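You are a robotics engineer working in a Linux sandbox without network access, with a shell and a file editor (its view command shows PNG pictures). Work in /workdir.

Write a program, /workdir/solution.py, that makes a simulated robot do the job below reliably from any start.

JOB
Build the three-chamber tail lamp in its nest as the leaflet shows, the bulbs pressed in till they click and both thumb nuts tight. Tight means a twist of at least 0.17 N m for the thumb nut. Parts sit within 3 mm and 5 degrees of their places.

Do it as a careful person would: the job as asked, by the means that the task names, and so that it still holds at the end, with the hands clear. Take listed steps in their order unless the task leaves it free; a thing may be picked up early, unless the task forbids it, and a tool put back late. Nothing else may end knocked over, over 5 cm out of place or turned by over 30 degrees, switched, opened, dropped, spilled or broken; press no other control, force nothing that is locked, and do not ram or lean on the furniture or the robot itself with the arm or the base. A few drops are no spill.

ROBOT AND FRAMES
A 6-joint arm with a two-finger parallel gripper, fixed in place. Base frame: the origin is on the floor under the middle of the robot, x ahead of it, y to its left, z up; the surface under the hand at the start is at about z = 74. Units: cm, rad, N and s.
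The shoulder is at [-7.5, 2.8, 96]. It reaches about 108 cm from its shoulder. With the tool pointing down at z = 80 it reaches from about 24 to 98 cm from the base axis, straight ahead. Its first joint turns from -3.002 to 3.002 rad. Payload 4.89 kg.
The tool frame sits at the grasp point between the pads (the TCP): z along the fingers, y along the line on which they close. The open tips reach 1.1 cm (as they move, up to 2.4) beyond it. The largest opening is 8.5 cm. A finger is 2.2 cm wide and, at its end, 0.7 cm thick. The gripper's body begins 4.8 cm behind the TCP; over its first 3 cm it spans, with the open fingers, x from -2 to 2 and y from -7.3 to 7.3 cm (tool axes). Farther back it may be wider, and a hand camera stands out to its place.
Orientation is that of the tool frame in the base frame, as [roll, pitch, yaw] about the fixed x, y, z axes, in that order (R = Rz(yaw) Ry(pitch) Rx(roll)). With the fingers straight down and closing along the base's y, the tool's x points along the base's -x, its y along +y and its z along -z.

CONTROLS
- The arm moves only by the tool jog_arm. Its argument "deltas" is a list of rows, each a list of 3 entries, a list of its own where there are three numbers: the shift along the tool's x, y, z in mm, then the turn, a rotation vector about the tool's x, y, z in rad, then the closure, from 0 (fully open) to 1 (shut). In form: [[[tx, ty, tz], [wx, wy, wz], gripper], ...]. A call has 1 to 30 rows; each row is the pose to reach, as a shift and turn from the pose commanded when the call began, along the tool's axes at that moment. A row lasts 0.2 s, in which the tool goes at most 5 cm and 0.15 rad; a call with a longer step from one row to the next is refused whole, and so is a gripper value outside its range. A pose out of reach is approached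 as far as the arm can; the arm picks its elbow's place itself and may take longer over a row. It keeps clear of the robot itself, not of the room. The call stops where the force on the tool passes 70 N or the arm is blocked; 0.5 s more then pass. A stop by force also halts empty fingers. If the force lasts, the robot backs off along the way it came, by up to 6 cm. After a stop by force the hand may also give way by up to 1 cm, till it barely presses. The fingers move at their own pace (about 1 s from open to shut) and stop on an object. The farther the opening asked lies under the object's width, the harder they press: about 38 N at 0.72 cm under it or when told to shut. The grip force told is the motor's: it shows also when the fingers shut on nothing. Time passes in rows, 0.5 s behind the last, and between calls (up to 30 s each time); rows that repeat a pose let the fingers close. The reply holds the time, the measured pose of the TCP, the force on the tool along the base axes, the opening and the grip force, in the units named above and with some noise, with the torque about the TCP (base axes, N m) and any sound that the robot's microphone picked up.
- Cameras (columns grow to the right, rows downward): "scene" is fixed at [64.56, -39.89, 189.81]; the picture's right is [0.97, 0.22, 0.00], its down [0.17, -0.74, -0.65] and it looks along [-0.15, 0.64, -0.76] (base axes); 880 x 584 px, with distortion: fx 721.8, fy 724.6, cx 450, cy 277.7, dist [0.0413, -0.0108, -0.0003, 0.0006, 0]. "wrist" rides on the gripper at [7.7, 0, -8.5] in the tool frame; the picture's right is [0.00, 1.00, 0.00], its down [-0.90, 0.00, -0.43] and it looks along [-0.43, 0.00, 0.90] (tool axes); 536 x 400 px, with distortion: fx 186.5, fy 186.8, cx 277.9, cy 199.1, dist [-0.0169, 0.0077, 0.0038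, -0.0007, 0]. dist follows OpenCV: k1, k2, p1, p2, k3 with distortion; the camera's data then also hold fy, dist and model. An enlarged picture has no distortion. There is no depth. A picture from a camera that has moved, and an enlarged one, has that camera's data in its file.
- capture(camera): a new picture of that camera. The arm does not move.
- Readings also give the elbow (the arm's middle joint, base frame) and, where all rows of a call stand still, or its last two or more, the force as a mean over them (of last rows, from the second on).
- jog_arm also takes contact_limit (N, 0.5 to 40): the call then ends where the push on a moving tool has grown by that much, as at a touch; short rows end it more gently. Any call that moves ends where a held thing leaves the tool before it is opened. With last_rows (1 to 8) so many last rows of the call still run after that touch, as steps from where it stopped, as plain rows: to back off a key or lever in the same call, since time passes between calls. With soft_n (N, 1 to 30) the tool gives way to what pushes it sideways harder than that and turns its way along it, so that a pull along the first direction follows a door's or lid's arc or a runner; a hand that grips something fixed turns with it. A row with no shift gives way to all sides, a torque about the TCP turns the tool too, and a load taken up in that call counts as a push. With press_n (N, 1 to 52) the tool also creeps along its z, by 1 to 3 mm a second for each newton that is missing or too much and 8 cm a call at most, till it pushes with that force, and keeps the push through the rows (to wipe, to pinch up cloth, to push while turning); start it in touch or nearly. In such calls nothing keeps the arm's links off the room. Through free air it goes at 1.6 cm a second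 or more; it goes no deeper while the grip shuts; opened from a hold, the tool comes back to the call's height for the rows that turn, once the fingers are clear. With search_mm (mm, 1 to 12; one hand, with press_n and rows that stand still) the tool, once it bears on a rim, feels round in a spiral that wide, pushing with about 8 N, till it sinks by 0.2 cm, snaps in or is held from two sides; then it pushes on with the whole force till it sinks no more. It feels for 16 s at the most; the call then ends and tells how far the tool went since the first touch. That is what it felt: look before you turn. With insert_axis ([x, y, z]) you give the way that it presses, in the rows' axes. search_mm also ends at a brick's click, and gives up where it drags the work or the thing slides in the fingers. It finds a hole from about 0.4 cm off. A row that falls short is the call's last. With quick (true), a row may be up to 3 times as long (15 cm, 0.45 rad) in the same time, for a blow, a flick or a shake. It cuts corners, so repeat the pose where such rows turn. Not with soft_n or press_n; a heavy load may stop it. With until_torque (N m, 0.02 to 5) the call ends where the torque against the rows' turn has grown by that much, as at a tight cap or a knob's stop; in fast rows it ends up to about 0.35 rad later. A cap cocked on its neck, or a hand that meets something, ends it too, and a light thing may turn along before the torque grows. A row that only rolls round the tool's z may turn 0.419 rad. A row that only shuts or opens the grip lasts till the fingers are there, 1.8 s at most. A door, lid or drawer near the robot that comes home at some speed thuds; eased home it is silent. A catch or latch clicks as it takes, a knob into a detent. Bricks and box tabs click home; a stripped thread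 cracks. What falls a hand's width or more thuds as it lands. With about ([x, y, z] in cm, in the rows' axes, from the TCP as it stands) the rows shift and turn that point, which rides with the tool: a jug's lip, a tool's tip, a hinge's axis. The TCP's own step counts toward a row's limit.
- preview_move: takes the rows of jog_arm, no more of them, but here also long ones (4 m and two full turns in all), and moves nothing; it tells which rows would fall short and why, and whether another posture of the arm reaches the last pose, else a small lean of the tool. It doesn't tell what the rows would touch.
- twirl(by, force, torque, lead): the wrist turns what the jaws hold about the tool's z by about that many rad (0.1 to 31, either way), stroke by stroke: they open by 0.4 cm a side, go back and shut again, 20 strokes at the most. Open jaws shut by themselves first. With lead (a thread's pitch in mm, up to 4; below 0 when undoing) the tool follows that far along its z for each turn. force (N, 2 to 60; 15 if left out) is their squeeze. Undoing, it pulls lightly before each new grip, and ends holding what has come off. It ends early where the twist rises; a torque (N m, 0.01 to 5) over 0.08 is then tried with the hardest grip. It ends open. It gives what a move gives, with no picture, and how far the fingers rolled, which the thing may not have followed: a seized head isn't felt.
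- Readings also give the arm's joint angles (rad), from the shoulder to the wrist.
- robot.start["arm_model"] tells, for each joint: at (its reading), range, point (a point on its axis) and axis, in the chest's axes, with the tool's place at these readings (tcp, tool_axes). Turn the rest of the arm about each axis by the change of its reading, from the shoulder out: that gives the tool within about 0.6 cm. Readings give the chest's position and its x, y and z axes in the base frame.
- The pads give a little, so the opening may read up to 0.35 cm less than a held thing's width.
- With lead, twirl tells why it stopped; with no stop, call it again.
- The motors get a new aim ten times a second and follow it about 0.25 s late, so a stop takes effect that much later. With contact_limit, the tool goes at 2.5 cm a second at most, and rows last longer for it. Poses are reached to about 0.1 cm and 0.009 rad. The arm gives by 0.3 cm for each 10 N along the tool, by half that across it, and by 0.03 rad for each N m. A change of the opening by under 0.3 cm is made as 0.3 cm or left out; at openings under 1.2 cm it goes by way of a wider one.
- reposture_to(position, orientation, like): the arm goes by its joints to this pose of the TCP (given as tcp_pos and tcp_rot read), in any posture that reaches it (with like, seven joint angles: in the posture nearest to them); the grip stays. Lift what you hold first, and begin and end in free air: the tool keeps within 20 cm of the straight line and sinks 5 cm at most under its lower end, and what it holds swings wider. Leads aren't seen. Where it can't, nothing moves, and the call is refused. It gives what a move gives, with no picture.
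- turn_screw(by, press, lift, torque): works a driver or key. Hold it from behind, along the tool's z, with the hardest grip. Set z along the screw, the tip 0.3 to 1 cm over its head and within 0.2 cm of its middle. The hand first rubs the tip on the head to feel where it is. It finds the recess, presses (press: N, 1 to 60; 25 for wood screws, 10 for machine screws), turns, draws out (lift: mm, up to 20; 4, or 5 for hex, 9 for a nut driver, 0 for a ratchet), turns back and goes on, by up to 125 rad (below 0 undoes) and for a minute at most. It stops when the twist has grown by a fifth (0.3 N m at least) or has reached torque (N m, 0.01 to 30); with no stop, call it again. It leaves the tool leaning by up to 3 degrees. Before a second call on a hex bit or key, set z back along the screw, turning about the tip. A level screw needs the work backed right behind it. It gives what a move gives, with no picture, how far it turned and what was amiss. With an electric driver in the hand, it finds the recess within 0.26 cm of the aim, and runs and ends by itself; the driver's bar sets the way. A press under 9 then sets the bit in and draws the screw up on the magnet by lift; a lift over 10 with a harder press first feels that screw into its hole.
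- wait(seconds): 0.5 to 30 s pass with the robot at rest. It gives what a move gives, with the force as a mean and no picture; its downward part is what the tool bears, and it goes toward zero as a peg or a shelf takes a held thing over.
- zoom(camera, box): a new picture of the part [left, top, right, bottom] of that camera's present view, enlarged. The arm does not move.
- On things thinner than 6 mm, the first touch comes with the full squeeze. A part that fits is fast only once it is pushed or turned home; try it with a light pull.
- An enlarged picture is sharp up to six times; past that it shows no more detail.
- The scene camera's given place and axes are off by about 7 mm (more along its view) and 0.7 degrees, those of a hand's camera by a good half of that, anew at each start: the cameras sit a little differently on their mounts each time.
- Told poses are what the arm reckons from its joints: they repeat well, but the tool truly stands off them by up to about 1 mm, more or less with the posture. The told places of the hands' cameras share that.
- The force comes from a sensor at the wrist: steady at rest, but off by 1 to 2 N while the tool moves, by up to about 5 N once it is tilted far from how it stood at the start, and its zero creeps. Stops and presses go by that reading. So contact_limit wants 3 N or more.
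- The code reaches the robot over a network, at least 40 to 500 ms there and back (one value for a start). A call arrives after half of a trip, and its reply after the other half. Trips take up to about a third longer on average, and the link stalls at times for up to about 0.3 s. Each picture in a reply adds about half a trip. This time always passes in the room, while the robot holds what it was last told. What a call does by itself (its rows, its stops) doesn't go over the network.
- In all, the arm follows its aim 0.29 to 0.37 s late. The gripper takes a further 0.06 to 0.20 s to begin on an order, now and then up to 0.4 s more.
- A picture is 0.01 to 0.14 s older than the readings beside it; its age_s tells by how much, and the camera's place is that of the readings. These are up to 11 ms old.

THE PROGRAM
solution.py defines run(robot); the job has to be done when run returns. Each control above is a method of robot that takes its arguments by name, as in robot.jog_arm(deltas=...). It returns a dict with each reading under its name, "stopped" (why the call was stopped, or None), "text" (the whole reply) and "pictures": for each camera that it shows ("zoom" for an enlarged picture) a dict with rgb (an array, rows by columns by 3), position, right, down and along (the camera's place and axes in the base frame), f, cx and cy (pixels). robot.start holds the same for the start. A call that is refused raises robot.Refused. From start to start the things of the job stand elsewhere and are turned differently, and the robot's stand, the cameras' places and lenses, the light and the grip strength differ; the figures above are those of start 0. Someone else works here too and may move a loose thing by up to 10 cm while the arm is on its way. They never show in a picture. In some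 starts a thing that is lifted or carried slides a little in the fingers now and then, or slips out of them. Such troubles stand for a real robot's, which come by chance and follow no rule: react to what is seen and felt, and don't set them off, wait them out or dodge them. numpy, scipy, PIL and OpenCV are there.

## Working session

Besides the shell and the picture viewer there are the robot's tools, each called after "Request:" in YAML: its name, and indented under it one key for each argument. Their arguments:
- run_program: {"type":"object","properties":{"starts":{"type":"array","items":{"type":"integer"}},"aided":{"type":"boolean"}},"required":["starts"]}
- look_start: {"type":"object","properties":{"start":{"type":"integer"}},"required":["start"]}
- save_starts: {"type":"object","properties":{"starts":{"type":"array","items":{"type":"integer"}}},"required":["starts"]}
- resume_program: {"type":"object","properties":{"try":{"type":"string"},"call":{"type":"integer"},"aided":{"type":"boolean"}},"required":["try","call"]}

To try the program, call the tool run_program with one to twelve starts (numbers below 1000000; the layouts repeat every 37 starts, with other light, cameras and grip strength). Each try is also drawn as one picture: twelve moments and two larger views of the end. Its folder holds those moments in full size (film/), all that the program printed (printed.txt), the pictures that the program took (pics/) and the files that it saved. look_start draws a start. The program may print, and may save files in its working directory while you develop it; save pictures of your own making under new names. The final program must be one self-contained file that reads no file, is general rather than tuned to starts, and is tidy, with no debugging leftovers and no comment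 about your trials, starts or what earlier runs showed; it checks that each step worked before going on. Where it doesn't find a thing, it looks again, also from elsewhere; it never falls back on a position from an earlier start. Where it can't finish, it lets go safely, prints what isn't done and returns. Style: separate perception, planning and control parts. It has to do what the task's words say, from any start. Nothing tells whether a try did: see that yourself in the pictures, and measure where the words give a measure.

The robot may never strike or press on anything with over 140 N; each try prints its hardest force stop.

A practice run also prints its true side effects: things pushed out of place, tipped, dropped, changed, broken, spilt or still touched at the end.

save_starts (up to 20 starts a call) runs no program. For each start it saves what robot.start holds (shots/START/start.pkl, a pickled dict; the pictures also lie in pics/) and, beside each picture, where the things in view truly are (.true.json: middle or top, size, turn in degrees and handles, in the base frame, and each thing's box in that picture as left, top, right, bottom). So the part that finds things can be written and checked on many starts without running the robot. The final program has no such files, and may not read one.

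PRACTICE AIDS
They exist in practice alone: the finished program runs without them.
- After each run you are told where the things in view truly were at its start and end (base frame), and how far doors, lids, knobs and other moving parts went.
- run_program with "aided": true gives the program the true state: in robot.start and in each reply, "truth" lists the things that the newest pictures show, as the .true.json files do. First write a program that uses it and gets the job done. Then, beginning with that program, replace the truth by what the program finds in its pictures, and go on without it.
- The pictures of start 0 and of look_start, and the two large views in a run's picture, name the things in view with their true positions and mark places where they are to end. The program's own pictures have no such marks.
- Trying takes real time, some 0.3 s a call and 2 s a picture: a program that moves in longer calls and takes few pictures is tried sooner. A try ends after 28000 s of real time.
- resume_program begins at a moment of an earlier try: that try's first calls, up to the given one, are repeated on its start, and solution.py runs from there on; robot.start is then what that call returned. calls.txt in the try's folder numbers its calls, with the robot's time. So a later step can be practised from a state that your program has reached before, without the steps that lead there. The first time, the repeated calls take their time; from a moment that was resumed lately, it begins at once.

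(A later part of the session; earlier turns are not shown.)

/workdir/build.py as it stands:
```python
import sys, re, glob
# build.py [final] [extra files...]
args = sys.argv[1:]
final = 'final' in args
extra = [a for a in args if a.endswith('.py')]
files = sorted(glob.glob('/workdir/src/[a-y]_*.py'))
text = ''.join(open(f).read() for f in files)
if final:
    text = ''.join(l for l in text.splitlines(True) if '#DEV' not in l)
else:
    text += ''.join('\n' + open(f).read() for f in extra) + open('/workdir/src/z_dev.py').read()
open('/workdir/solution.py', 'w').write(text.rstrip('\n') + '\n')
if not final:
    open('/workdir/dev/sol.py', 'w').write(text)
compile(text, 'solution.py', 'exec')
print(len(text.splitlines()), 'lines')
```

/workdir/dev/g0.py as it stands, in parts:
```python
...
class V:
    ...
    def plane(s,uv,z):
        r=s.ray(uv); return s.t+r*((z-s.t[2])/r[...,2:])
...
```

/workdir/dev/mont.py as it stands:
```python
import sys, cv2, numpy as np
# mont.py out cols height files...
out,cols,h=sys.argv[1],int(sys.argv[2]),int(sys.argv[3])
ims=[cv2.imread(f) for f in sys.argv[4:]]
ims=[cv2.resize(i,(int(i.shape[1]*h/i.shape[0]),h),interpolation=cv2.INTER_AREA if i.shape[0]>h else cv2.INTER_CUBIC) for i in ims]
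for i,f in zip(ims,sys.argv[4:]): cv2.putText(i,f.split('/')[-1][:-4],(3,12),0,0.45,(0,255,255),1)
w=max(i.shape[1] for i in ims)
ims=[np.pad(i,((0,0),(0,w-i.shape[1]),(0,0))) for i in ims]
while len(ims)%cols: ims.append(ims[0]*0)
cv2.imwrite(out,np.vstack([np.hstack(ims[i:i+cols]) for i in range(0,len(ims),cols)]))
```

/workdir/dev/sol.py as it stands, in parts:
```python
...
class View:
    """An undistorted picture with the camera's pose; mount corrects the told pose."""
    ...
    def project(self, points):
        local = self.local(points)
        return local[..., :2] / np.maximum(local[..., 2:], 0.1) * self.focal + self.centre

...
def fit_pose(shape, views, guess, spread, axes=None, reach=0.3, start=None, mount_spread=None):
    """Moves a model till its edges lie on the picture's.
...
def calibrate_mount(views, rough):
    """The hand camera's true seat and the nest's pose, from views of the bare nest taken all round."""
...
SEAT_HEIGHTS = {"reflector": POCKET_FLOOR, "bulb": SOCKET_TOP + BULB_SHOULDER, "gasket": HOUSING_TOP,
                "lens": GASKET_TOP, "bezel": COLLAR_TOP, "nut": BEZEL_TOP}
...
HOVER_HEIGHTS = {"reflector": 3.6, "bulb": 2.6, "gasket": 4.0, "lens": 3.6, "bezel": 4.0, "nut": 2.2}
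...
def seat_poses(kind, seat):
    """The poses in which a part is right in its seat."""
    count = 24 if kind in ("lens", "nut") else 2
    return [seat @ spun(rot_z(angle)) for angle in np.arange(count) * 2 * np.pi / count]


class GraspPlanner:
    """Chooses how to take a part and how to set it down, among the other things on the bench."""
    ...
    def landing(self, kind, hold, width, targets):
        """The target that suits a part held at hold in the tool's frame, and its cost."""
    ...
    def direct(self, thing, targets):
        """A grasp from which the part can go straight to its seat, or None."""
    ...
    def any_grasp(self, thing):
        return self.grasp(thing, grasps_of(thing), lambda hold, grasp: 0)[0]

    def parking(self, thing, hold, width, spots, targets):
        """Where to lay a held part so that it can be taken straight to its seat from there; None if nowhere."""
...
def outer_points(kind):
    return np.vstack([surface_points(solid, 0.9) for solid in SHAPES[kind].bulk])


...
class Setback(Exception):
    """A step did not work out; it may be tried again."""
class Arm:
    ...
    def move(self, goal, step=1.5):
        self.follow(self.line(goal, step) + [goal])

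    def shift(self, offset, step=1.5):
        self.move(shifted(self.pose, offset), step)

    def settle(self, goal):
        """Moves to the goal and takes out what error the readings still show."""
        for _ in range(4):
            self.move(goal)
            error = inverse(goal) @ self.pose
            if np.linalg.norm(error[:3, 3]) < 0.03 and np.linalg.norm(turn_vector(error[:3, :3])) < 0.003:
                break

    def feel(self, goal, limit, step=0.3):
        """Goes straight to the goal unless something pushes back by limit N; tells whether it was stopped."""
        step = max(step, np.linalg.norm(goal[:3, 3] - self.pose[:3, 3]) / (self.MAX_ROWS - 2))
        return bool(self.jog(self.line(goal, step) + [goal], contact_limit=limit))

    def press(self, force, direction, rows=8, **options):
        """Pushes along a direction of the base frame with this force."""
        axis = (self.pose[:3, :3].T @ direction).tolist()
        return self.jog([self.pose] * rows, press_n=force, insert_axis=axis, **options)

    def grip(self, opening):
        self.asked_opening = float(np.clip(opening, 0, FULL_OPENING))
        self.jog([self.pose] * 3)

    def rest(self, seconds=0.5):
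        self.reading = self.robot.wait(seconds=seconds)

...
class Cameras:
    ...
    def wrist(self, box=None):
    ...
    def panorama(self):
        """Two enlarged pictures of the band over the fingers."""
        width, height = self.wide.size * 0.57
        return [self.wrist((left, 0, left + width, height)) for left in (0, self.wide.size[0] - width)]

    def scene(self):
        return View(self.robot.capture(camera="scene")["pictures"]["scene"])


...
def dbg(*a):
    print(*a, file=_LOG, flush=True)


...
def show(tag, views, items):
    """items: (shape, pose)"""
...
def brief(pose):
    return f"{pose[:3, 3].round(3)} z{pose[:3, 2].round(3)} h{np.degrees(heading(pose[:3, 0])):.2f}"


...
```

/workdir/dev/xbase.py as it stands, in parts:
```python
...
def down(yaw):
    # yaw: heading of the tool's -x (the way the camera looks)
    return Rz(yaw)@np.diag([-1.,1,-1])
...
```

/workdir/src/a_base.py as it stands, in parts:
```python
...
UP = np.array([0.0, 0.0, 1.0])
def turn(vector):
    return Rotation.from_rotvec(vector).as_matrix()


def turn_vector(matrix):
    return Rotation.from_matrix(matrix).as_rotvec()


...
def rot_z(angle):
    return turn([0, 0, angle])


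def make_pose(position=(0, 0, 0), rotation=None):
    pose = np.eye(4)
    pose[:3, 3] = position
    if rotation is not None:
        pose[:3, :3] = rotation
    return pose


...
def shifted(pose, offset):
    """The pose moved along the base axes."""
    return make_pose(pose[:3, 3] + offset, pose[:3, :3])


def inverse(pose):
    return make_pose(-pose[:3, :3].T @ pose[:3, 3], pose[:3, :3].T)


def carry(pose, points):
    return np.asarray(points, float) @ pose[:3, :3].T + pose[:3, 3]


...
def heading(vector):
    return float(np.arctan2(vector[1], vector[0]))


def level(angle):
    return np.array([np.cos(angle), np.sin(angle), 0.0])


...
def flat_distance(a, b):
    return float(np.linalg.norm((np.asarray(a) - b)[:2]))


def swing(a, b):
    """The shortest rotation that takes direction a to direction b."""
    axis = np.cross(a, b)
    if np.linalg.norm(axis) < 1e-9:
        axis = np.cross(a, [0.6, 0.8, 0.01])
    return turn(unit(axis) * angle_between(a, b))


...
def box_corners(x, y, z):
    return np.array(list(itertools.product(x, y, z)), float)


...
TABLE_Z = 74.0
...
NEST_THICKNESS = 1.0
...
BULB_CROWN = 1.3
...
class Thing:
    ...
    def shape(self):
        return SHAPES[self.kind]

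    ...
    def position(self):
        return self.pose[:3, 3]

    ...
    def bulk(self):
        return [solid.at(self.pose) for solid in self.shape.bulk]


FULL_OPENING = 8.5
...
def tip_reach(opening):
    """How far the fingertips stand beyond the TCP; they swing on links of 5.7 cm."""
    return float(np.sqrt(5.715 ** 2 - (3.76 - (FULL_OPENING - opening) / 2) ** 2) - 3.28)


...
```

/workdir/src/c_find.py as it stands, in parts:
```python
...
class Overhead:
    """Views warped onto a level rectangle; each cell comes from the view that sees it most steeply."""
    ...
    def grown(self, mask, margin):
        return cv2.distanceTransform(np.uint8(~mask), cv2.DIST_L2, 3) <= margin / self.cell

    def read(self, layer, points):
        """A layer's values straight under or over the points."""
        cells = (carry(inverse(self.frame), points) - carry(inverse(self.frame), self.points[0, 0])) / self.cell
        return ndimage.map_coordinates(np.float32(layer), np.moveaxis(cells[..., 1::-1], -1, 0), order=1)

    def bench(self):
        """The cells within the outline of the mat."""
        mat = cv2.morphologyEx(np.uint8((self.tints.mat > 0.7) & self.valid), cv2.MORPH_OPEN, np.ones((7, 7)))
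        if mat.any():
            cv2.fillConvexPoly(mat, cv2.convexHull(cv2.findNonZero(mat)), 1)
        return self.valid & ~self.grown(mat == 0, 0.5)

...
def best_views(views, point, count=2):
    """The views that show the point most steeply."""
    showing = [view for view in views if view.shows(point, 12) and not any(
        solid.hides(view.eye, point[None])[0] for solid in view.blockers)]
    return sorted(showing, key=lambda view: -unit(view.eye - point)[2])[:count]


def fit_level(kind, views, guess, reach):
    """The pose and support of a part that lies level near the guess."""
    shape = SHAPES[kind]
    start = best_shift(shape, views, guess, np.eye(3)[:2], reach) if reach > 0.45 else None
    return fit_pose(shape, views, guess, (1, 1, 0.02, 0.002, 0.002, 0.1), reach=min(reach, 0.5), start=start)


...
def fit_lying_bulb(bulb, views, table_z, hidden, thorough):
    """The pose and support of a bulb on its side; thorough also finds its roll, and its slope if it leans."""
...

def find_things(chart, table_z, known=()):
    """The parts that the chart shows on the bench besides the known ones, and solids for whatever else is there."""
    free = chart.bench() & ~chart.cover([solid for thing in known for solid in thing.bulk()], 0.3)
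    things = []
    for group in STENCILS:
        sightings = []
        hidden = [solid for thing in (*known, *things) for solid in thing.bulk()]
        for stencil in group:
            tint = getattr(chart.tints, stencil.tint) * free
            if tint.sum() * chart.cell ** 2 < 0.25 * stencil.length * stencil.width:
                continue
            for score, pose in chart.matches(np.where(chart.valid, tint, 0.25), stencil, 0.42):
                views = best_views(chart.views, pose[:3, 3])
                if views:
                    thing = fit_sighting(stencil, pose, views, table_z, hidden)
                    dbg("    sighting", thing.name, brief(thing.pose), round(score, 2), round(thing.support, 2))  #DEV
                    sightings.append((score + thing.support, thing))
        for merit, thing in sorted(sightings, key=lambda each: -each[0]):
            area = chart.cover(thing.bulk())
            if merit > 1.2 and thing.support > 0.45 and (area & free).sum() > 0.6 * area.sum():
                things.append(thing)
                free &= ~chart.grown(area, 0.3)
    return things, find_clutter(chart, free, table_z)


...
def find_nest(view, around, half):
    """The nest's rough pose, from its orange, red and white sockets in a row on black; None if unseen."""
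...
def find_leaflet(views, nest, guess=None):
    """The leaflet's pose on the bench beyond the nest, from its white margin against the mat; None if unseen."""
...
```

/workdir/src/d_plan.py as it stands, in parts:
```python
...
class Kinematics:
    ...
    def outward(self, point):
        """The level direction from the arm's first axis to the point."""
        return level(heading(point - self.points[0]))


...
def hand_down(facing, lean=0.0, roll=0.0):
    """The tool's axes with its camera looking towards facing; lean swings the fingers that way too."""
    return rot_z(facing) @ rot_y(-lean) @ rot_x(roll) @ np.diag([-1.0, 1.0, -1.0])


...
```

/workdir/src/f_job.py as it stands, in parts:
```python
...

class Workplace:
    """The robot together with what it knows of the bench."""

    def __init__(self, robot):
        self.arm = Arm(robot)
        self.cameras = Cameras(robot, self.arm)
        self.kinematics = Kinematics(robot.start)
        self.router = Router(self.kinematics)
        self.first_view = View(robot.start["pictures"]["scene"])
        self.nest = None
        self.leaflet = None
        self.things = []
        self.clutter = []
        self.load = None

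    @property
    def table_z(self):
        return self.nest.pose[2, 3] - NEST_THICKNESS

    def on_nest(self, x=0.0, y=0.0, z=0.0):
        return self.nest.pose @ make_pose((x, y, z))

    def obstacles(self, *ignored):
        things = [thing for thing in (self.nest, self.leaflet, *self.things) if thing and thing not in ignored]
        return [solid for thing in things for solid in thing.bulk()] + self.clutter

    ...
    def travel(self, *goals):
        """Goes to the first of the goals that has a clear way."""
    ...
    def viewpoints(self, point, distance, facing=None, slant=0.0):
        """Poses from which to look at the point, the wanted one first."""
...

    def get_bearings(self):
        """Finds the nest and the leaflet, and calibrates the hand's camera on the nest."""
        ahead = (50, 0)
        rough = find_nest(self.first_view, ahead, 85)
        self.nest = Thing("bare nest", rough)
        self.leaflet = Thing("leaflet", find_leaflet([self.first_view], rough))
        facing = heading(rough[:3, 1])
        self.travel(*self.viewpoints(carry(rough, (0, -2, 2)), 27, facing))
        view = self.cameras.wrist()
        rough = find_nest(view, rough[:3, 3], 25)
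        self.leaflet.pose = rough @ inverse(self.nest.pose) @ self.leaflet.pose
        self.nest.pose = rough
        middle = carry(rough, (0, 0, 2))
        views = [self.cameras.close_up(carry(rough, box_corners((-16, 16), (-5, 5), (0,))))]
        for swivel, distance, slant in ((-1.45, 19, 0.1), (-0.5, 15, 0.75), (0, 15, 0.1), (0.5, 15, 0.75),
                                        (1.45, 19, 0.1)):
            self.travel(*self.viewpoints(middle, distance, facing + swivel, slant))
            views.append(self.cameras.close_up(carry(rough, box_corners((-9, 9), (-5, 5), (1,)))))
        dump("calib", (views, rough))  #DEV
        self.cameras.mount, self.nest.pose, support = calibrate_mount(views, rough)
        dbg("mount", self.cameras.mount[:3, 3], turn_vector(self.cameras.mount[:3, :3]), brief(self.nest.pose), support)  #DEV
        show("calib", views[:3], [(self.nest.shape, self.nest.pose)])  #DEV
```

```bash
cd /workdir; python3 - <<'E'
p='/workdir/src/f_job.py'; s=open(p).read()
a=s.index('    def get_bearings')
s=s[:a]+'''    def first_looks(self):
        """Views in which to seek the nest: those of the start, then new ones from high over the robot's front."""
        yield self.first_view
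        yield self.cameras.wide
        for direction in (0.0, -0.8, 0.8):
            self.travel(make_pose(50 * level(direction) + UP * (TABLE_Z + 36), hand_down(direction)))
            yield self.cameras.scene()
            yield self.cameras.wrist()

    def get_bearings(self):
        """Finds the nest and the leaflet roughly."""
        for view in self.first_looks():
            nest = find_nest(view, (50, 0), 85)
            leaflet = None if nest is None else find_leaflet([view], nest)
            if leaflet is not None:
                self.nest, self.leaflet = Thing("bare nest", nest), Thing("leaflet", leaflet)
                return
        raise Setback("the nest and its leaflet are not to be seen")

    def calibrate(self):
        """Finds the nest's exact pose and the true seat of the hand's camera, from views all round the nest."""
        facing = heading(self.nest.pose[:3, 1])
        self.travel(*self.viewpoints(carry(self.nest.pose, (0, -2, 2)), 27, facing))
        rough = find_nest(self.cameras.wrist(), self.nest.position, 25)
        if rough is not None:
            self.leaflet.pose = rough @ inverse(self.nest.pose) @ self.leaflet.pose
            self.nest.pose = rough
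        views = [self.cameras.close_up(carry(self.nest.pose, box_corners((-16, 16), (-5, 5), (0,))))]
        for swivel, distance, slant in ((-1.45, 19, 0.1), (-0.5, 15, 0.75), (0, 15, 0.1), (0.5, 15, 0.75),
                                        (1.45, 19, 0.1)):
            self.travel(*self.viewpoints(carry(self.nest.pose, (0, 0, 2)), distance, facing + swivel, slant))
            views.append(self.cameras.close_up(carry(self.nest.pose, box_corners((-9, 9), (-5, 5), (1,)))))
        mount, pose, support = calibrate_mount(views, self.nest.pose)
        dbg("mount", mount[:3, 3], turn_vector(mount[:3, :3]), brief(pose), support)  #DEV
        if support < 0.6:
            raise Setback("the views of the nest do not agree")
        self.cameras.mount, self.nest.pose = mount, pose

    def survey(self, stations):
        """Looks over the bench from stations given in the nest's frame."""
        views = []
        for x, y, swivel in stations:
            try:
                self.travel(*self.viewpoints(self.on_nest(x, y)[:3, 3], 32, heading(self.nest.pose[:3, 1]) + swivel))
            except Setback:
                continue
            views += self.cameras.panorama()
        if not views:
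            raise Setback("no place from which to look over the bench is in reach")
        leaflet = find_leaflet(views, self.nest.pose, self.leaflet.pose)
        if leaflet is not None:
            self.leaflet.pose = leaflet
        chart = self.refresh(views, self.on_nest(0, 5, 0.5), (68, 38))
        self.mat_points = np.vstack([self.mat_points, chart.points[~chart.grown(~chart.bench(), 4)][::37]])

    def refresh(self, views, frame, halves):
        """Brings the list of loose things and the clutter up to date with what the views show."""
        fixed = [self.nest, self.leaflet] + [thing for thing in self.things if thing.fitted]
        chart = Overhead(views, frame, halves, 0.2, [solid for thing in fixed for solid in thing.bulk()])
        for thing in self.loose():
            if chart.read(chart.valid, carry(thing.pose, outer_points(thing.kind))).mean() > 0.7:
                if not still_there(thing, best_views(views, thing.position)):
                    dbg("   gone", thing.name, brief(thing.pose))  #DEV
                    self.things.remove(thing)
        found, clutter = find_things(chart, self.table_z, self.loose())
        self.things += found
        self.clutter = [solid for solid in self.clutter if chart.read(chart.valid, solid.middle[None]) < 0.5] + clutter
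        dbg("   refresh: new", [(t.name, t.position.round(1), round(t.support, 2)) for t in found], len(self.clutter), "clutter")  #DEV
        return chart

    def look_round(self, point, distance):
        """Looks down on a place; returns a view of it and all that is within a hand's reach of it."""
        self.travel(*self.viewpoints(point, distance))
        view = self.cameras.close_up(point + box_corners((-10, 10), (-10, 10), (0,)))
        self.refresh([view], make_pose((*point[:2], self.table_z + 1.5)), (24, 24))

    def find(self, kind, colour):
        """The loose part of this kind, freshly seen; it is sought ever more widely if it is not where it was."""
        def candidates():
            return sorted((thing for thing in self.loose() if (thing.kind, thing.colour) == (kind, colour)),
                          key=lambda thing: flat_distance(thing.position, self.nest.position) - 40 * thing.support)

        for stations in (None, None, MAIN_STATIONS, SIDE_STATIONS, MAIN_STATIONS):
            if stations:
                self.survey(stations)
            for thing in candidates():
                self.look_round(thing.position, LOOK_DISTANCES[kind])
                if thing in self.things and self.locate(thing):
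                    return thing
                self.look_round(thing.position, 36)
        raise Setback("it is not to be seen on the bench")

    def locate(self, thing):
        """Fixes the pose of the part under the camera; a part that does not bear this out is struck off."""
        views = [self.close_up(thing)]
        if thing.kind == "bulb":
            across = [heading(thing.pose[:3, 2]) + side for side in (-np.pi / 2, np.pi / 2)]
            across.sort(key=lambda facing: -level(facing) @ self.kinematics.outward(thing.position))
            self.travel(*self.viewpoints(thing.position, 16, across[0], 0.7))
            views.append(self.close_up(thing))
            thing.pose, thing.support = fit_lying_bulb(thing, views, self.table_z, views[0].blockers, True)
        else:
            thing.pose, thing.support = fit_level(thing.kind, views, thing.pose, 0.7)
        dbg("located", thing.name, brief(thing.pose), round(thing.support, 2))  #DEV
        show("locate " + thing.name, views, [(thing.shape, thing.pose)])  #DEV
        if thing.support < 0.5:
            self.things.remove(thing)
        return thing in self.things

    def close_up(self, thing):
        """An enlarged view of a part; what else is known to stand in front of it is left out of any fit."""
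        view = self.cameras.close_up(np.vstack([carry(thing.pose, thing.shape.corners),
                                                thing.position + box_corners(*[(-1.7, 1.7)] * 3)]))
        near = [other for other in (self.leaflet, *self.things) if other is not thing and other is not self.held]
        view.blockers += [solid for other in near if other.kind not in ("gasket", "bezel", "reflector")
                          for solid in other.bulk()]
        return view


'''
s=s.replace('''class Workplace:
''','''# Places over which to look at the bench: x and y in the nest's frame, and how the camera is turned.
MAIN_STATIONS = [(-38, -8, 0), (-36, 14, 0), (0, -8, 0), (0, 8, 0), (36, 14, 0), (38, -8, 0)]
SIDE_STATIONS = [(52, 6, 0.6), (40, 26, 0.6), (28, 24, 1.2), (16, 10, 0), (-16, 10, 0), (-28, 24, -1.2),
                 (-42, 24, -0.6), (-52, 2, -0.6), (-18, -14, 0), (18, -14, 0)]
LOOK_DISTANCES = {"reflector": 22, "bulb": 20, "gasket": 25, "lens": 22, "bezel": 25, "nut": 20}


class Workplace:
''')
s=s.replace('''        self.load = None
''','''        self.mat_points = np.zeros((0, 3))
        self.held = None
        self.hold = None
''')
s=s.replace('''        return self.nest.pose[2, 3] - NEST_THICKNESS
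''','''        return self.nest.pose[2, 3] - NEST_THICKNESS if self.nest else TABLE_Z

    @property
    def load(self):
        return carry(self.hold, outer_points(self.held.kind)) if self.held else None

    def loose(self):
        return [thing for thing in self.things if not thing.fitted and thing is not self.held]
''')
s=s.replace("if thing and thing not in ignored]","\n                  if thing and thing is not self.held and thing not in ignored]").replace("*self.things) \n","*self.things)\n")
s=s.replace('"""Looks down on a place; returns a view of it and all that is within a hand\'s reach of it."""','"""Looks down on a place and takes stock of what lies round it."""')
open(p,'w').write(s)
p='/workdir/src/c_find.py'; s=open(p).read()
s=s.replace('''def find_things(''','''def still_there(thing, views):
    """Whether the views bear out that the part lies where it did."""
    if not views:
        return True
    pose, support = fit_pose(thing.shape, views, thing.pose, (0.15, 0.15, 0.03, 0.01, 0.01, 0.03), reach=0.25)
    dbg("    check", thing.name, round(support, 2), round(flat_distance(pose[:3, 3], thing.position), 2))  #DEV
    return support > 0.5 and flat_distance(pose[:3, 3], thing.position) < 0.4


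def find_things(''')
open(p,'w').write(s)
E
cat > src/g_handle.py <<'E'
# ======================================================================================
# The job: taking and setting down
# ======================================================================================

class Handler:
    """Takes parts from the bench, keeps track of them in the hand, and sets them down."""
    SQUEEZE = 0.5

    def __init__(self, work):
        self.work, self.arm = work, work.arm
        self.width = 0.0

    def planner(self, *ignored):
        return GraspPlanner(self.work.kinematics, self.work.obstacles(*ignored), self.work.table_z)

    def fetch(self, kind, colour, targets):
        """Finds a part and takes it so that it can go to one of the targets, shifting it first if need be."""
        for _ in range(3):
            thing = self.work.find(kind, colour)
            planner = self.planner(thing)
            grasp = planner.direct(thing, targets) or planner.any_grasp(thing)
            if grasp is None:
                raise Setback("there is no room for the fingers round it")
            self.pick(thing, grasp)
            if self.planner().landing(kind, self.work.hold, self.width, targets)[0] is not None and grasp.final:
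                return thing
            self.park(targets)
        raise Setback("no hold was found from which it goes to its seat")

    def pick(self, thing, grasp):
        work, arm = self.work, self.arm
        dbg("pick", thing.name, brief(grasp.pose), "open", grasp.opening, "final", grasp.final, "cost", grasp.cost)  #DEV
        arm.asked_opening = grasp.opening
        work.travel(shifted(grasp.pose, UP * GraspPlanner.LIFT))
        arm.grip(grasp.opening)
        view = work.close_up(thing)
        pose, support = fit_pose(thing.shape, [view], thing.pose, (0.2, 0.2, 0.02, 0.01, 0.01, 0.05), reach=0.3)
        dbg("pre-grasp", brief(pose), round(support, 2), "moved", pose[:3, 3] - thing.position)  #DEV
        show("pre " + thing.name, [view], [(thing.shape, pose)])  #DEV
        if support < 0.5 or flat_distance(pose[:3, 3], thing.position) > 0.4:
            raise Setback("it is no longer where it was seen")
        goal = pose @ inverse(thing.pose) @ grasp.pose
        goal = make_pose((*goal[:2, 3], grasp.pose[2, 3]),
                         rot_z(turn_vector(goal[:3, :3] @ grasp.pose[:3, :3].T)[2]) @ grasp.pose[:3, :3])
        thing.pose = pose
        arm.move(shifted(goal, UP * GraspPlanner.LIFT))
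        if arm.feel(goal, 5, 0.25):
            if arm.pose[2, 3] > goal[2, 3] + 0.25:
                arm.shift(UP * GraspPlanner.LIFT)
                raise Setback("the fingers met something on their way down")
            goal = shifted(arm.pose, UP * 0.12)
        arm.settle(goal)
        arm.grip(grasp.width - self.SQUEEZE)
        self.width = grasp.width
        if not self.gripping():
            self.let_go()
            raise Setback("the fingers closed on nothing")
        work.held, work.hold = thing, centred(inverse(arm.pose) @ thing.pose, thing.kind)
        arm.shift(UP * GraspPlanner.LIFT, 0.9)
        self.inspect()

    def gripping(self):
        return self.width - self.SQUEEZE + 0.1 < self.arm.opening < self.width + 0.3

    def inspect(self):
        """Measures how the held part sits in the fingers."""
        work, thing = self.work, self.work.held
        if not self.gripping():
            raise Setback("it has slipped out of the fingers")
        tool = self.arm.pose
        thing.pose = tool @ work.hold
        view = work.close_up(thing)
        pose, support = fit_held(thing, view, tool)
        change = inverse(tool) @ pose @ inverse(work.hold)  #DEV
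        dbg("in hand", thing.name, round(support, 2), "shift", (inverse(tool) @ pose)[:3, 3] - work.hold[:3, 3], "turn", turn_vector(change[:3, :3]))  #DEV
        show("held " + thing.name, [view], [(thing.shape, pose)])  #DEV
        if support < 0.45:
            raise Setback("it does not show in the fingers as it should")
        thing.pose, work.hold = pose, inverse(tool) @ pose

    def tool_for(self, pose, rise=0.0):
        """The tool's pose that holds the part this far over a pose."""
        return shifted(pose, UP * rise) @ inverse(self.work.hold)

    def height_over(self, target):
        return float((self.arm.pose @ self.work.hold)[2, 3] - target[2, 3])

    def hover(self, targets):
        """Carries the held part over the best of the targets and lines it up; returns that target."""
        kind = self.work.held.kind
        target = self.planner().landing(kind, self.work.hold, self.width, targets)[0]
        if target is None:
            raise Setback("it cannot be set down as it is held")
        self.work.travel(self.tool_for(target, HOVER_HEIGHTS[kind] + 0.5))
        self.inspect()
        self.arm.settle(self.tool_for(target, HOVER_HEIGHTS[kind]))
        return target

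    def lower(self, target, limit, least=-0.15, step=0.15):
        """Lowers the held part till it touches; returns how far over the target it then is."""
        self.arm.feel(self.tool_for(target, least), limit, step)
        dbg("lowered to", round(self.height_over(target), 3), "force", self.arm.force)  #DEV
        return self.height_over(target)

    def let_go(self):
        """Opens a little and rises clear of the part."""
        work, arm = self.work, self.arm
        if work.held:
            work.held.pose = arm.pose @ work.hold
        work.held = None
        arm.grip(min(max(arm.opening, self.width) + 2 * GraspPlanner.RELEASE_GAP, FULL_OPENING))
        arm.shift(UP * GraspPlanner.LIFT, 0.9)

    def park(self, targets):
        """Lays the held part on a free spot of the mat, from where it can be taken better."""
        work, thing = self.work, self.work.held
        spots = work.mat_points * (1, 1, 0) + UP * work.table_z
        easy = work.kinematics.points[0] + 62 * work.kinematics.outward(thing.position)
        spots = sorted(spots, key=lambda spot: flat_distance(spot, easy) + 0.3 * flat_distance(spot, thing.position))
        target = self.planner().parking(thing, work.hold, self.width, spots, targets)
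        if target is None:
            raise Setback("there is no free spot on the mat")
        dbg("park", brief(target))  #DEV
        self.lower(self.hover([target]), 4, least=-0.05)
        self.let_go()


E
cat >> src/c_find.py <<'E'
def centred(hold, kind):
    """The part's pose in the tool's frame once the pads have closed on it and squared it up."""
    axis = {"bulb": 2, "lens": 2, "nut": 2, "gasket": 0, "bezel": 0, "reflector": 2}[kind]
    axes = swing(hold[:3, axis], hold[:3, axis] * (1, 0, 1)) @ hold[:3, :3]
    return make_pose(hold[:3, 3] * (1, kind == "reflector", 1), axes)


def fit_held(thing, view, tool):
    """The pose and support of a part between the pads, which may have slid or swung in their plane."""
    axes = tool[:3, :3]
    fit = fit_pose(thing.shape, [view], thing.pose, (0.08, 0.04, 0.08, 0.01, 0.04, 0.02), axes, 0.25)
    return fit


E
cat > src/h_build.py <<'E'
# ======================================================================================
# The job: the lamp, step by step
# ======================================================================================

class Assembly:
    def __init__(self, work):
        self.work, self.arm = work, work.arm
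        self.handler = Handler(work)

    def seat(self, kind, x):
        return self.work.on_nest(x, 0, SEAT_HEIGHTS[kind])

    def fit_plain(self, kind, colour, x):
        targets = seat_poses(kind, self.seat(kind, x))
        thing = self.handler.fetch(kind, colour, targets)
        target = self.handler.hover(targets)
        self.handler.lower(target, 5)
        self.handler.let_go()
        thing.pose, thing.fitted = target, True
        self.work.travel(*self.work.viewpoints(target[:3, 3], 20))
        view = self.work.close_up(thing)
        pose, support = fit_pose(thing.shape, [view], target, (0.3, 0.3, 0.1, 0.02, 0.02, 0.05))
        dbg("placed", brief(inverse(target) @ pose), support)
        show("placed", [view], [(thing.shape, pose)])

    def fit_bulb(self, colour, x):
        targets = seat_poses("bulb", self.seat("bulb", x))
        thing = self.handler.fetch("bulb", colour, targets)
        target = self.handler.hover(targets)
        self.arm.settle(self.handler.tool_for(target, 1.1))
        show("bulb hover", [View(self.work.cameras.robot.zoom(camera="scene", box=self.scene_box(target))["pictures"]["zoom"]), self.work.close_up(thing)], [])
        self.handler.lower(target, 4, 0.3, 0.05)
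        self.handler.let_go()
        thing.pose, thing.fitted = target, True
        self.arm.asked_opening = 0
        self.work.travel(make_pose(target[:3, 3] + UP * (BULB_CROWN + tip_reach(0) + 2.5), hand_down(heading(target[:3, 1]))),
                         make_pose(target[:3, 3] + UP * (BULB_CROWN + tip_reach(0) + 2.5), hand_down(heading(target[:3, 1]) + np.pi)))
        self.arm.grip(0)
        show("bulb stands", [self.work.close_up(thing)], [(thing.shape, target)])
        self.arm.feel(shifted(self.arm.pose, -2.5 * UP), 4, 0.1)
        dbg("touch at", self.arm.pose[2, 3] - (target[2, 3] + BULB_CROWN + tip_reach(0)))
        for force in (10, 20, 30, 40, 50):
            self.arm.press(force, -UP)
            dbg("pressed", force, self.arm.pose[2, 3] - (target[2, 3] + BULB_CROWN + tip_reach(0)), self.arm.clicked)
            if self.arm.clicked:
                break
        self.arm.shift(UP * 3)
        show("bulb pressed", [self.work.close_up(thing)], [(thing.shape, target)])

    def scene_box(self, target):
        u = self.work.first_view.project(target[:3, 3])
        return [int(u[0] - 73), int(u[1] - 48), int(u[0] + 73), int(u[1] + 48)]


def run(robot):
    work = Workplace(robot)
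    work.get_bearings()
    work.calibrate()
    work.survey(MAIN_STATIONS)
    job = Assembly(work)
    job.fit_plain("reflector", "", 0)
    job.fit_bulb("orange", -6)
    job.fit_bulb("clear", 0)
    job.fit_bulb("clear", 6)
E
python3 build.py
```

```text
1811 lines
```

Request:
run_program:
  starts: [4]
  aided: true

```text
start 4: the program crashed; ended at 116 s after 62 calls; force stops 0; side effects: none; picture: runs/007_start4/film.png
truly, at the start (base frame, cm): triple reflector middle [45.8, 50.3, 74.8], turned 108.0 degrees; lamp gasket middle [27.1, 78.0, 75.6], turned 34.0 degrees; lamp bezel middle [70.0, 44.4, 75.8], turned 47.0 degrees; orange lens middle [62.0, 67.7, 75.8], turned 113.0 degrees; red lens middle [69.4, 23.3, 75.8], turned 124.0 degrees; white lens middle [76.4, 33.3, 75.8], turned -4.0 degrees; orange wedge bulb middle [43.5, 93.6, 75.0], turned 64.0 degrees; clear wedge bulb middle [34.2, 65.3, 75.0], turned 17.0 degrees; clear wedge bulb middle [37.2, 74.1, 75.0], turned 112.0 degrees; thumb nut middle [86.2, 46.0, 74.8], turned 64.0 degrees; thumb nut middle [82.7, 39.8, 74.8], turned -77.0 degrees; yellow parts rest middle [27.1, 78.0, 74.7], turned -56.0 degrees; lamp housing middle [52.3, 59.4, 77.5], turned -45.0 degrees; bulb rack middle [25.1, 90.9, 75.0], turned -45.0 degrees
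truly, at the end (base frame, cm): triple reflector middle [52.3, 59.4, 77.7], turned -45.0 degrees; lamp gasket middle [27.1, 78.0, 75.6], turned 34.0 degrees; lamp bezel middle [70.0, 44.4, 75.8], turned 47.0 degrees; orange lens middle [62.0, 67.7, 75.8], turned 113.0 degrees; red lens middle [69.4, 23.3, 75.8], turned 124.0 degrees; white lens middle [76.4, 33.3, 75.8], turned -4.0 degrees; orange wedge bulb middle [43.5, 93.6, 75.0], turned 64.0 degrees; clear wedge bulb middle [34.2, 65.3, 75.0], turned 17.0 degrees; clear wedge bulb middle [37.2, 74.1, 75.0], turned 112.0 degrees; thumb nut middle [86.2, 46.0, 74.8], turned 64.0 degrees; thumb nut middle [82.7, 39.8, 74.8], turned -77.0 degrees; bulb rack middle [25.1, 90.9, 75.0], turned -45.0 degrees; yellow parts rest middle [27.1, 78.0, 74.7], turned -56.0 degrees; blue stock bin middle [43.1, 123.7, 77.5], turned -42.0 degrees; lamp housing middle [52.3, 59.4, 77.5], turned -45.0 degrees; leaflet middle [79.8, 71.0, 87.3], turned -46.0 degrees
Traceback (most recent call last):
  File "solution.py", line 1808, in run
    _run(Recorder(robot))
    ~~~~^^^^^^^^^^^^^^^^^
  File "solution.py", line 1715, in run
    job.fit_bulb("orange", -6)
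    ~~~~~~~~~~~~^^^^^^^^^^^^^^
  File "solution.py", line 1681, in fit_bulb
    thing = self.handler.fetch("bulb", colour, targets)
  File "solution.py", line 1549, in fetch
    raise Setback("there is no room for the fingers round it")
<run_path>.Setback: there is no room for the fingers round it
```

```bash
cd /workdir; cat > dev/lg.sh <<'E'
#!/bin/bash
# lg.sh run [from-pattern] : the log without the noisy lines
f=/workdir/runs/$1/log.txt
sed -n "/${2:-.}/,\$p" $f | grep -v -e "sighting" -e "calib view" -e "    check" -e "leaflet score" -e "^  > " | sed -e 's/np.float64//g; s/array//g; s/  */ /g' | cut -c1-${3:-210}
E
chmod +x dev/lg.sh; dev/lg.sh 007_start4 "refresh" | head -60; ls runs/007_start4/*.jpg; python3 dev/mont.py dev/v.png 3 330 runs/007_start4/ov*.jpg
```

```text
 refresh: new [('gasket', ([27.1, 78.2, 75.5]), 1.0), ('bezel', ([70.1, 44.6, 75.4]), 0.81), ('rack', ([25.1, 90.9, 74.1]), 0.72), ('reflector', ([45.8, 50.7, 74.1]), 0.49), ('red lens', ([69.4, 23.4, 74. ]), 0
 #32 t58.6 jog_a14 [49.75, 55.85, 86.58] F [0.5, -1.1, 0.0] T [0.15, 0.03, -0.01] w 8.51 0.0
 refresh: new [] 8 clutter
located reflector [45.834 50.37 74.053] z[-0. -0.001 1. ] h107.46 0.78
pick reflector [45.833 50.369 76.773] z[ 0. 0. -1.] h-72.54 open 5.1 final True cost 0.0
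 #35 t63.3 jog_a10 [45.88, 50.31, 81.2] F [0.4, -0.4, 0.3] T [0.06, 0.04, 0.0] w 5.13 0.1
 #36 t64.9 jog_a3 [45.88, 50.32, 81.19] F [0.5, -0.5, -0.2] T [0.07, 0.05, 0.0] w 5.13 0.1 mean force: [0.63, -0.13, 0.2]
pre-grasp [45.86 50.39 74.061] z[-0.005 -0.009 1. ] h107.64 0.8 moved [0.026 0.02 0.008]
 #38 t66.9 jog_a2 [45.82, 50.39, 81.32] F [0.1, 0.4, 0.0] T [-0.05, 0.0, 0.0] w 5.13 0.1
 #39 t71.9 jog_a20 {'contact_limit': 5} [45.86, 50.35, 76.71] F [0.2, -0.3, 0.7] T [0.05, 0.01, 0.0] w 5.13 0.2
 #40 t73.2 jog_a2 [45.85, 50.35, 76.82] F [0.1, -1.2, 0.3] T [0.18, -0.02, 0.01] w 5.13 0.0
 #41 t74.6 jog_a2 [45.85, 50.34, 76.72] F [-0.1, -1.0, 0.2] T [0.13, -0.04, 0.01] w 5.13 0.1
 #42 t75.9 jog_a2 [45.82, 50.46, 76.83] F [-0.3, -0.6, 0.1] T [0.09, -0.07, 0.0] w 5.13 0.0
 #43 t77.3 jog_a2 [45.86, 50.37, 76.73] F [-0.6, -0.7, -0.2] T [0.1, -0.09, 0.0] w 5.13 0.1
 #44 t79.3 jog_a3 [45.86, 50.37, 76.74] F [0.4, -0.2, 0.2] T [0.03, -0.02, 0.01] w 3.73 21.1 mean force: [0.02, -0.44, 0.35]
 #45 t81.5 jog_a6 [45.83, 50.36, 81.23] F [0.4, -0.8, -0.5] T [0.13, 0.03, -0.02] w 3.73 20.8
in hand reflector 0.8 shift [ 0.002 -0.031 0.082] turn [-0.003 -0.018 0.005]
 #47 t88.2 jog_a25 [52.42, 59.43, 84.01] F [0.1, -0.6, 0.4] T [0.07, -0.01, -0.01] w 3.73 21.0
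in hand reflector 0.76 shift [-0.013 0.061 -0.038] turn [ 0. 0.007 -0.004]
 #49 t90.2 jog_a2 [52.44, 59.43, 83.34] F [0.1, -0.1, 0.3] T [0.02, -0.01, 0.0] w 3.73 20.7
 #50 t91.5 jog_a2 [52.33, 59.47, 83.34] F [0.5, -0.5, -0.2] T [0.09, 0.05, 0.0] w 3.73 20.5
 #51 t92.9 jog_a2 [52.38, 59.5, 83.4] F [0.9, 0.2, 0.3] T [-0.02, 0.1, 0.0] w 3.73 21.0
 #52 t94.2 jog_a2 [52.42, 59.42, 83.41] F [0.7, 0.1, 0.4] T [-0.01, 0.09, -0.02] w 3.73 20.9
 #53 t100.6 jog_a27 {'contact_limit': 5} [52.32, 59.45, 79.65] F [0.2, 0.2, 2.3] T [-0.05, -0.06, 0.02] w 3.73 20.7
lowered to -0.125 force [0.2 0.2 2.3]
 #54 t102.5 jog_a3 [52.34, 59.44, 79.56] F [0.2, -0.5, 0.7] T [0.07, 0.0, 0.01] w 4.44 0.1 mean force: [0.23, -0.53, 0.7]
 #55 t104.6 jog_a6 [52.32, 59.45, 84.06] F [0.3, -0.7, -0.1] T [0.1, 0.03, -0.01] w 4.44 0.0
 #56 t108.7 jog_a15 [56.27, 64.55, 87.55] F [0.4, -0.6, 0.6] T [0.12, 0.02, -0.02] w 4.44 0.0
placed [-0.025 -0.006 -0.089] z[ 0.01 -0.017 1. ] h-0.03 0.7574722837651174
 #58 t112.6 jog_a11 [41.61, 90.09, 92.34] F [-0.7, 0.9, 0.1] T [-0.14, -0.1, -0.06] w 4.44 0.1
 refresh: new [] 7 clutter
 #61 t115.7 jog_a5 [43.74, 94.51, 84.13] F [-0.7, 0.2, 0.5] T [-0.1, -0.06, -0.06] w 4.44 0.1
located orange bulb [43.15 93.846 75.056] z[-0.797 0.595 -0.102] h-110.77 0.86
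Traceback (most recent call last):
 File "solution.py", line 1808, in run
 _run(Recorder(robot))
 ~~~~^^^^^^^^^^^^^^^^^
 File "solution.py", line 1715, in run
 job.fit_bulb("orange", -6)
 ~~~~~~~~~~~~^^^^^^^^^^^^^^
 File "solution.py", line 1681, in fit_bulb
 thing = self.handler.fetch("bulb", colour, targets)
 File "solution.py", line 1549, in fetch
 raise Setback("there is no room for the fingers round it")
<run_path>.Setback: there is no room for the fingers round it

runs/007_start4/ov001_locate_reflector.jpg
runs/007_start4/ov002_pre_reflector.jpg
runs/007_start4/ov003_held_reflector.jpg
runs/007_start4/ov004_held_reflector.jpg
runs/007_start4/ov005_placed.jpg
runs/007_start4/ov006_locate_orange_bulb.jpg
```

View /workdir/dev/v.png

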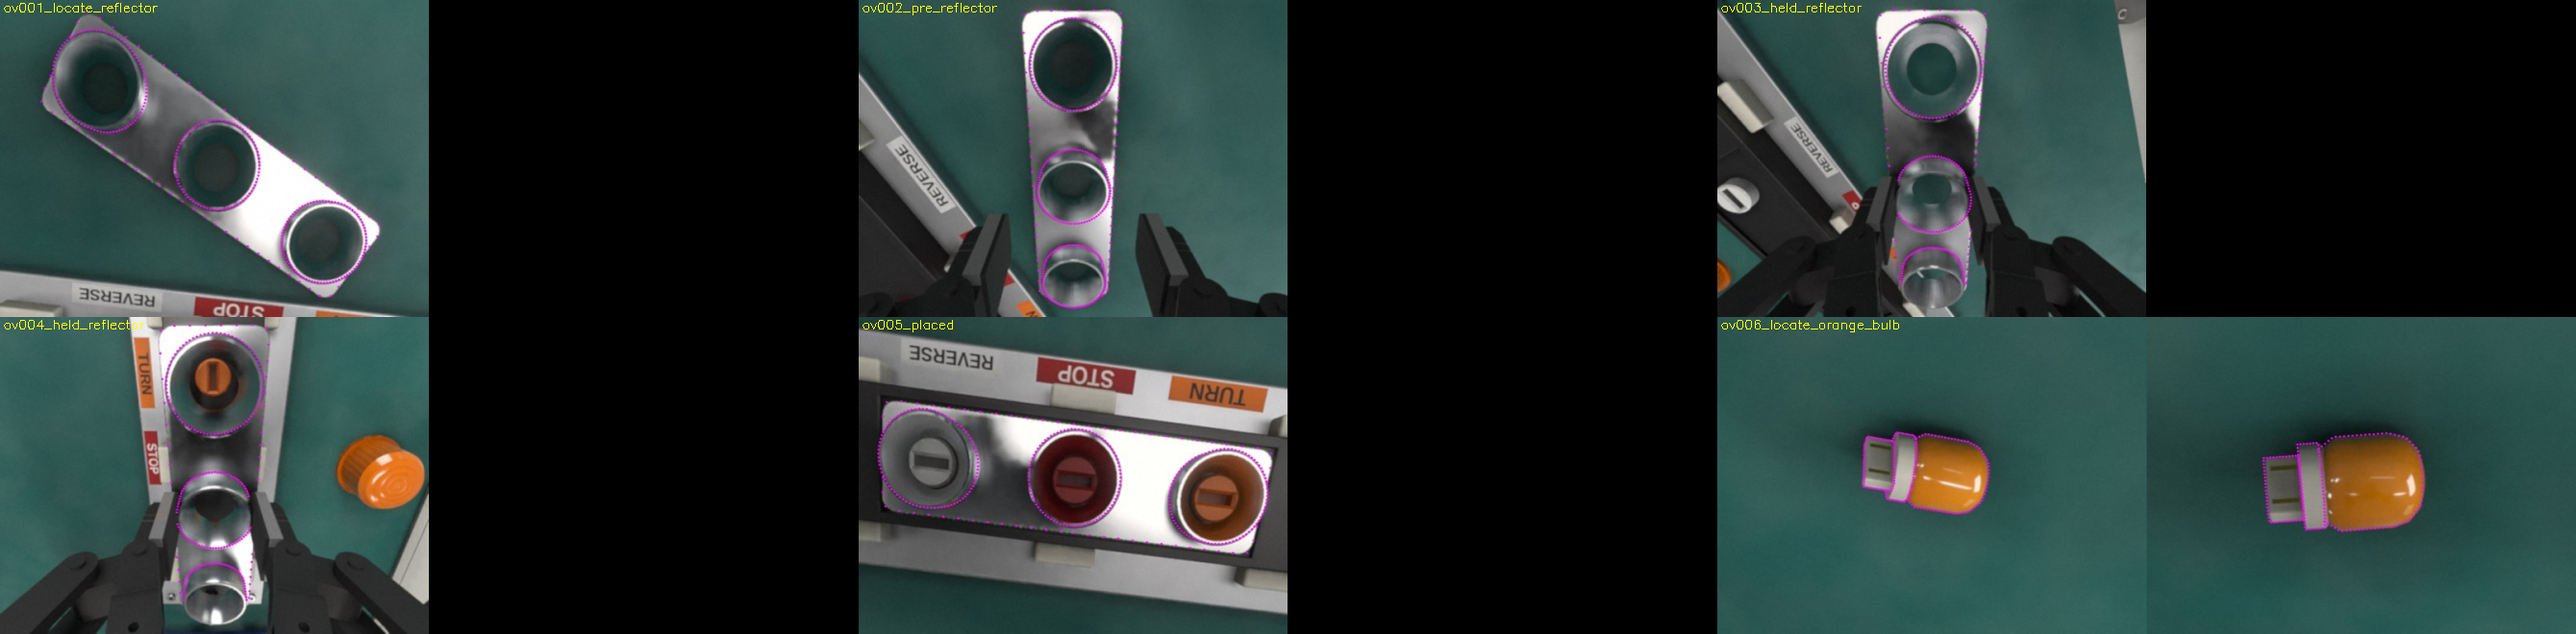

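```bash
cd /workdir; cat > dev/r_pos.py <<'E'
def run(robot):
    w = Workplace(robot)
    w.get_bearings()
    w.travel(make_pose(w.nest.position + UP * 14, hand_down(0.8)))
    arm = w.arm
    arm.rest(1)
    cmd = arm.pose.copy(); c0 = cmd.copy()
    out = []
    def step(d, rows=2, ramp_rows=1, rot=(0, 0, 0)):
        nonlocal cmd
        dt = cmd[:3, :3].T @ np.array(d, float)
        r = robot.jog_arm(deltas=[[(10 * dt * min(1, (i + 1) / ramp_rows)).tolist(), (np.array(rot) * min(1, (i + 1) / ramp_rows)).tolist(), 0] for i in range(rows)])
        arm.reading = r
        cmd = make_pose(cmd[:3, 3] + d, cmd[:3, :3] @ turn(rot))
        out.append(f"{d} {rot if any(rot) else ''} n{rows} err {((arm.pose[:3,3]-cmd[:3,3])*100).round().astype(int)} {(turn_vector(arm.pose[:3,:3]@cmd[:3,:3].T)*1000).round().astype(int)}")
    for d, n in [((0,0,0),2),((0,0,0),2),((0,0,.05),2),((0,0,0),2),((0,0,-.05),2),((0,0,0),6),((0,0,-.05),2),((0,0,-.05),2),((0,0,-.3),2),((0,0,-.3),2),((0,0,0),2),((0,0,.3),6),
              ((.05,0,0),2),((.05,0,0),2),((-.05,0,0),2),((-.05,0,0),6),((1,0,0),2),((0,0,0),2),((1,0,0),6),((-1,0,0),6),((0,1,0),6),((0,-1,0),6),((0,.02,0),2),((0,.02,0),2),((0,.02,0),2)]:
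        step(d, n)
    for _ in range(4):
        step((0, 0, -1), 10, 9)
    for _ in range(2):
        step((0, 0, 2), 6, 4)
    step((0,0,0), 2, 1, (0,0,.005)); step((0,0,0), 2, 1, (0,0,.005)); step((0,0,0), 2, 1, (0,0,-.005))
    print("\n".join(out))
E
python3 build.py dev/r_pos.py
```

```text
1836 lines
```

Request:
run_program:
  starts: [4]
  aided: true

```text
start 4: the program ran to its end; ended at 66 s after 36 calls; force stops 0; side effects: none; picture: runs/008_start4/film.png
truly, at the start (base frame, cm): triple reflector middle [45.8, 50.3, 74.8], turned 108.0 degrees; lamp gasket middle [27.1, 78.0, 75.6], turned 34.0 degrees; lamp bezel middle [70.0, 44.4, 75.8], turned 47.0 degrees; orange lens middle [62.0, 67.7, 75.8], turned 113.0 degrees; red lens middle [69.4, 23.3, 75.8], turned 124.0 degrees; white lens middle [76.4, 33.3, 75.8], turned -4.0 degrees; orange wedge bulb middle [43.5, 93.6, 75.0], turned 64.0 degrees; clear wedge bulb middle [34.2, 65.3, 75.0], turned 17.0 degrees; clear wedge bulb middle [37.2, 74.1, 75.0], turned 112.0 degrees; thumb nut middle [86.2, 46.0, 74.8], turned 64.0 degrees; thumb nut middle [82.7, 39.8, 74.8], turned -77.0 degrees; yellow parts rest middle [27.1, 78.0, 74.7], turned -56.0 degrees; lamp housing middle [52.3, 59.4, 77.5], turned -45.0 degrees; bulb rack middle [25.1, 90.9, 75.0], turned -45.0 degrees
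truly, at the end (base frame, cm): triple reflector middle [45.8, 50.3, 74.8], turned 108.0 degrees; lamp gasket middle [27.1, 78.0, 75.6], turned 34.0 degrees; lamp bezel middle [70.0, 44.4, 75.8], turned 47.0 degrees; orange lens middle [62.0, 67.7, 75.8], turned 113.0 degrees; red lens middle [69.4, 23.3, 75.8], turned 124.0 degrees; white lens middle [76.4, 33.3, 75.8], turned -4.0 degrees; orange wedge bulb middle [43.5, 93.6, 75.0], turned 64.0 degrees; clear wedge bulb middle [34.2, 65.3, 75.0], turned 17.0 degrees; clear wedge bulb middle [37.2, 74.1, 75.0], turned 112.0 degrees; thumb nut middle [86.2, 46.0, 74.8], turned 64.0 degrees; thumb nut middle [82.7, 39.8, 74.8], turned -77.0 degrees; lamp housing middle [52.3, 59.4, 77.5], turned -45.0 degrees; blue parts rest middle [70.0, 44.4, 74.7], turned -43.0 degrees; leaflet middle [79.8, 71.0, 87.3], turned -46.0 degrees; yellow parts rest middle [27.1, 78.0, 74.7], turned -56.0 degrees; bulb rack middle [25.1, 90.9, 75.0], turned -45.0 degrees
(0, 0, 0)  n2 err [0 0 0] [0 0 0]
(0, 0, 0)  n2 err [0 0 0] [0 0 0]
(0, 0, 0.05)  n2 err [ 0  1 -5] [0 0 0]
(0, 0, 0)  n2 err [ 0  1 -5] [0 0 0]
(0, 0, -0.05)  n2 err [0 1 0] [0 0 0]
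(0, 0, 0)  n6 err [0 0 0] [0 0 0]
(0, 0, -0.05)  n2 err [ 1 -4 -7] [0 0 0]
(0, 0, -0.05)  n2 err [ 1 -4 -1] [0 0 0]
(0, 0, -0.3)  n2 err [ 1 -2 -2] [0 0 0]
(0, 0, -0.3)  n2 err [ 0 -1 -1] [0 0 0]
(0, 0, 0)  n2 err [ 0 -1 -1] [0 0 0]
(0, 0, 0.3)  n6 err [ -1  -3 -12] [0 0 0]
(0.05, 0, 0)  n2 err [ -6  -3 -12] [0 0 0]
(0.05, 0, 0)  n2 err [-1  4 -2] [0 0 0]
(-0.05, 0, 0)  n2 err [-7  0 -2] [0 0 0]
(-0.05, 0, 0)  n6 err [-2 -1 -2] [0 0 0]
(1, 0, 0)  n2 err [-4 -2 -8] [0 0 0]
(0, 0, 0)  n2 err [-6 -1 -7] [0 0 0]
(1, 0, 0)  n6 err [-7  3 -3] [0 0 0]
(-1, 0, 0)  n6 err [ 0 -3 -6] [0 0 0]
(0, 1, 0)  n6 err [-9 -2 -8] [0 0 0]
(0, -1, 0)  n6 err [ -8  -1 -10] [0 0 0]
(0, 0.02, 0)  n2 err [-8 -3 -9] [0 0 0]
(0, 0.02, 0)  n2 err [ -8  -5 -10] [0 0 0]
(0, 0.02, 0)  n2 err [-8 -7 -9] [0 0 0]
(0, 0, -1)  n10 err [-4 -7 -9] [0 0 0]
(0, 0, -1)  n10 err [-2 -5 -9] [0 0 0]
(0, 0, -1)  n10 err [-3 -6 -4] [0 0 0]
(0, 0, -1)  n10 err [-1 -7 -3] [0 0 0]
(0, 0, 2)  n6 err [  0  -8 -11] [0 0 0]
(0, 0, 2)  n6 err [ -3  -7 -11] [0 0 0]
(0, 0, 0) (0, 0, 0.005) n2 err [ -3  -7 -12] [ 1  1 -3]
(0, 0, 0) (0, 0, 0.005) n2 err [ -3  -7 -12] [1 1 2]
(0, 0, 0) (0, 0, -0.005) n2 err [ -3  -7 -12] [ 1  1 -3]
```

```bash
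cd /workdir; python3 - <<'E'
import cv2,glob,numpy as np
fs=sorted(glob.glob('runs/007_start4/pics/*zoom*.png'))
print(fs[-8:])
a=cv2.imread('runs/007_start4/ov003_held_reflector.jpg')[170:396,170:370]
b=cv2.imread('runs/007_start4/ov002_pre_reflector.jpg')[170:396,170:370]
c=cv2.imread(fs[-6])[170:396,170:370]
d=cv2.imread(fs[-7])[170:396,170:370]
cv2.imwrite('dev/v.png',cv2.resize(np.hstack([a,c,b,d]),None,fx=2,fy=2,interpolation=cv2.INTER_CUBIC))
E
```

```text
['runs/007_start4/pics/041_zoom.png', 'runs/007_start4/pics/045_zoom.png', 'runs/007_start4/pics/056_zoom.png', 'runs/007_start4/pics/059_zoom.png', 'runs/007_start4/pics/071_zoom.png', 'runs/007_start4/pics/073_zoom.png', 'runs/007_start4/pics/074_zoom.png', 'runs/007_start4/pics/077_zoom.png']
```

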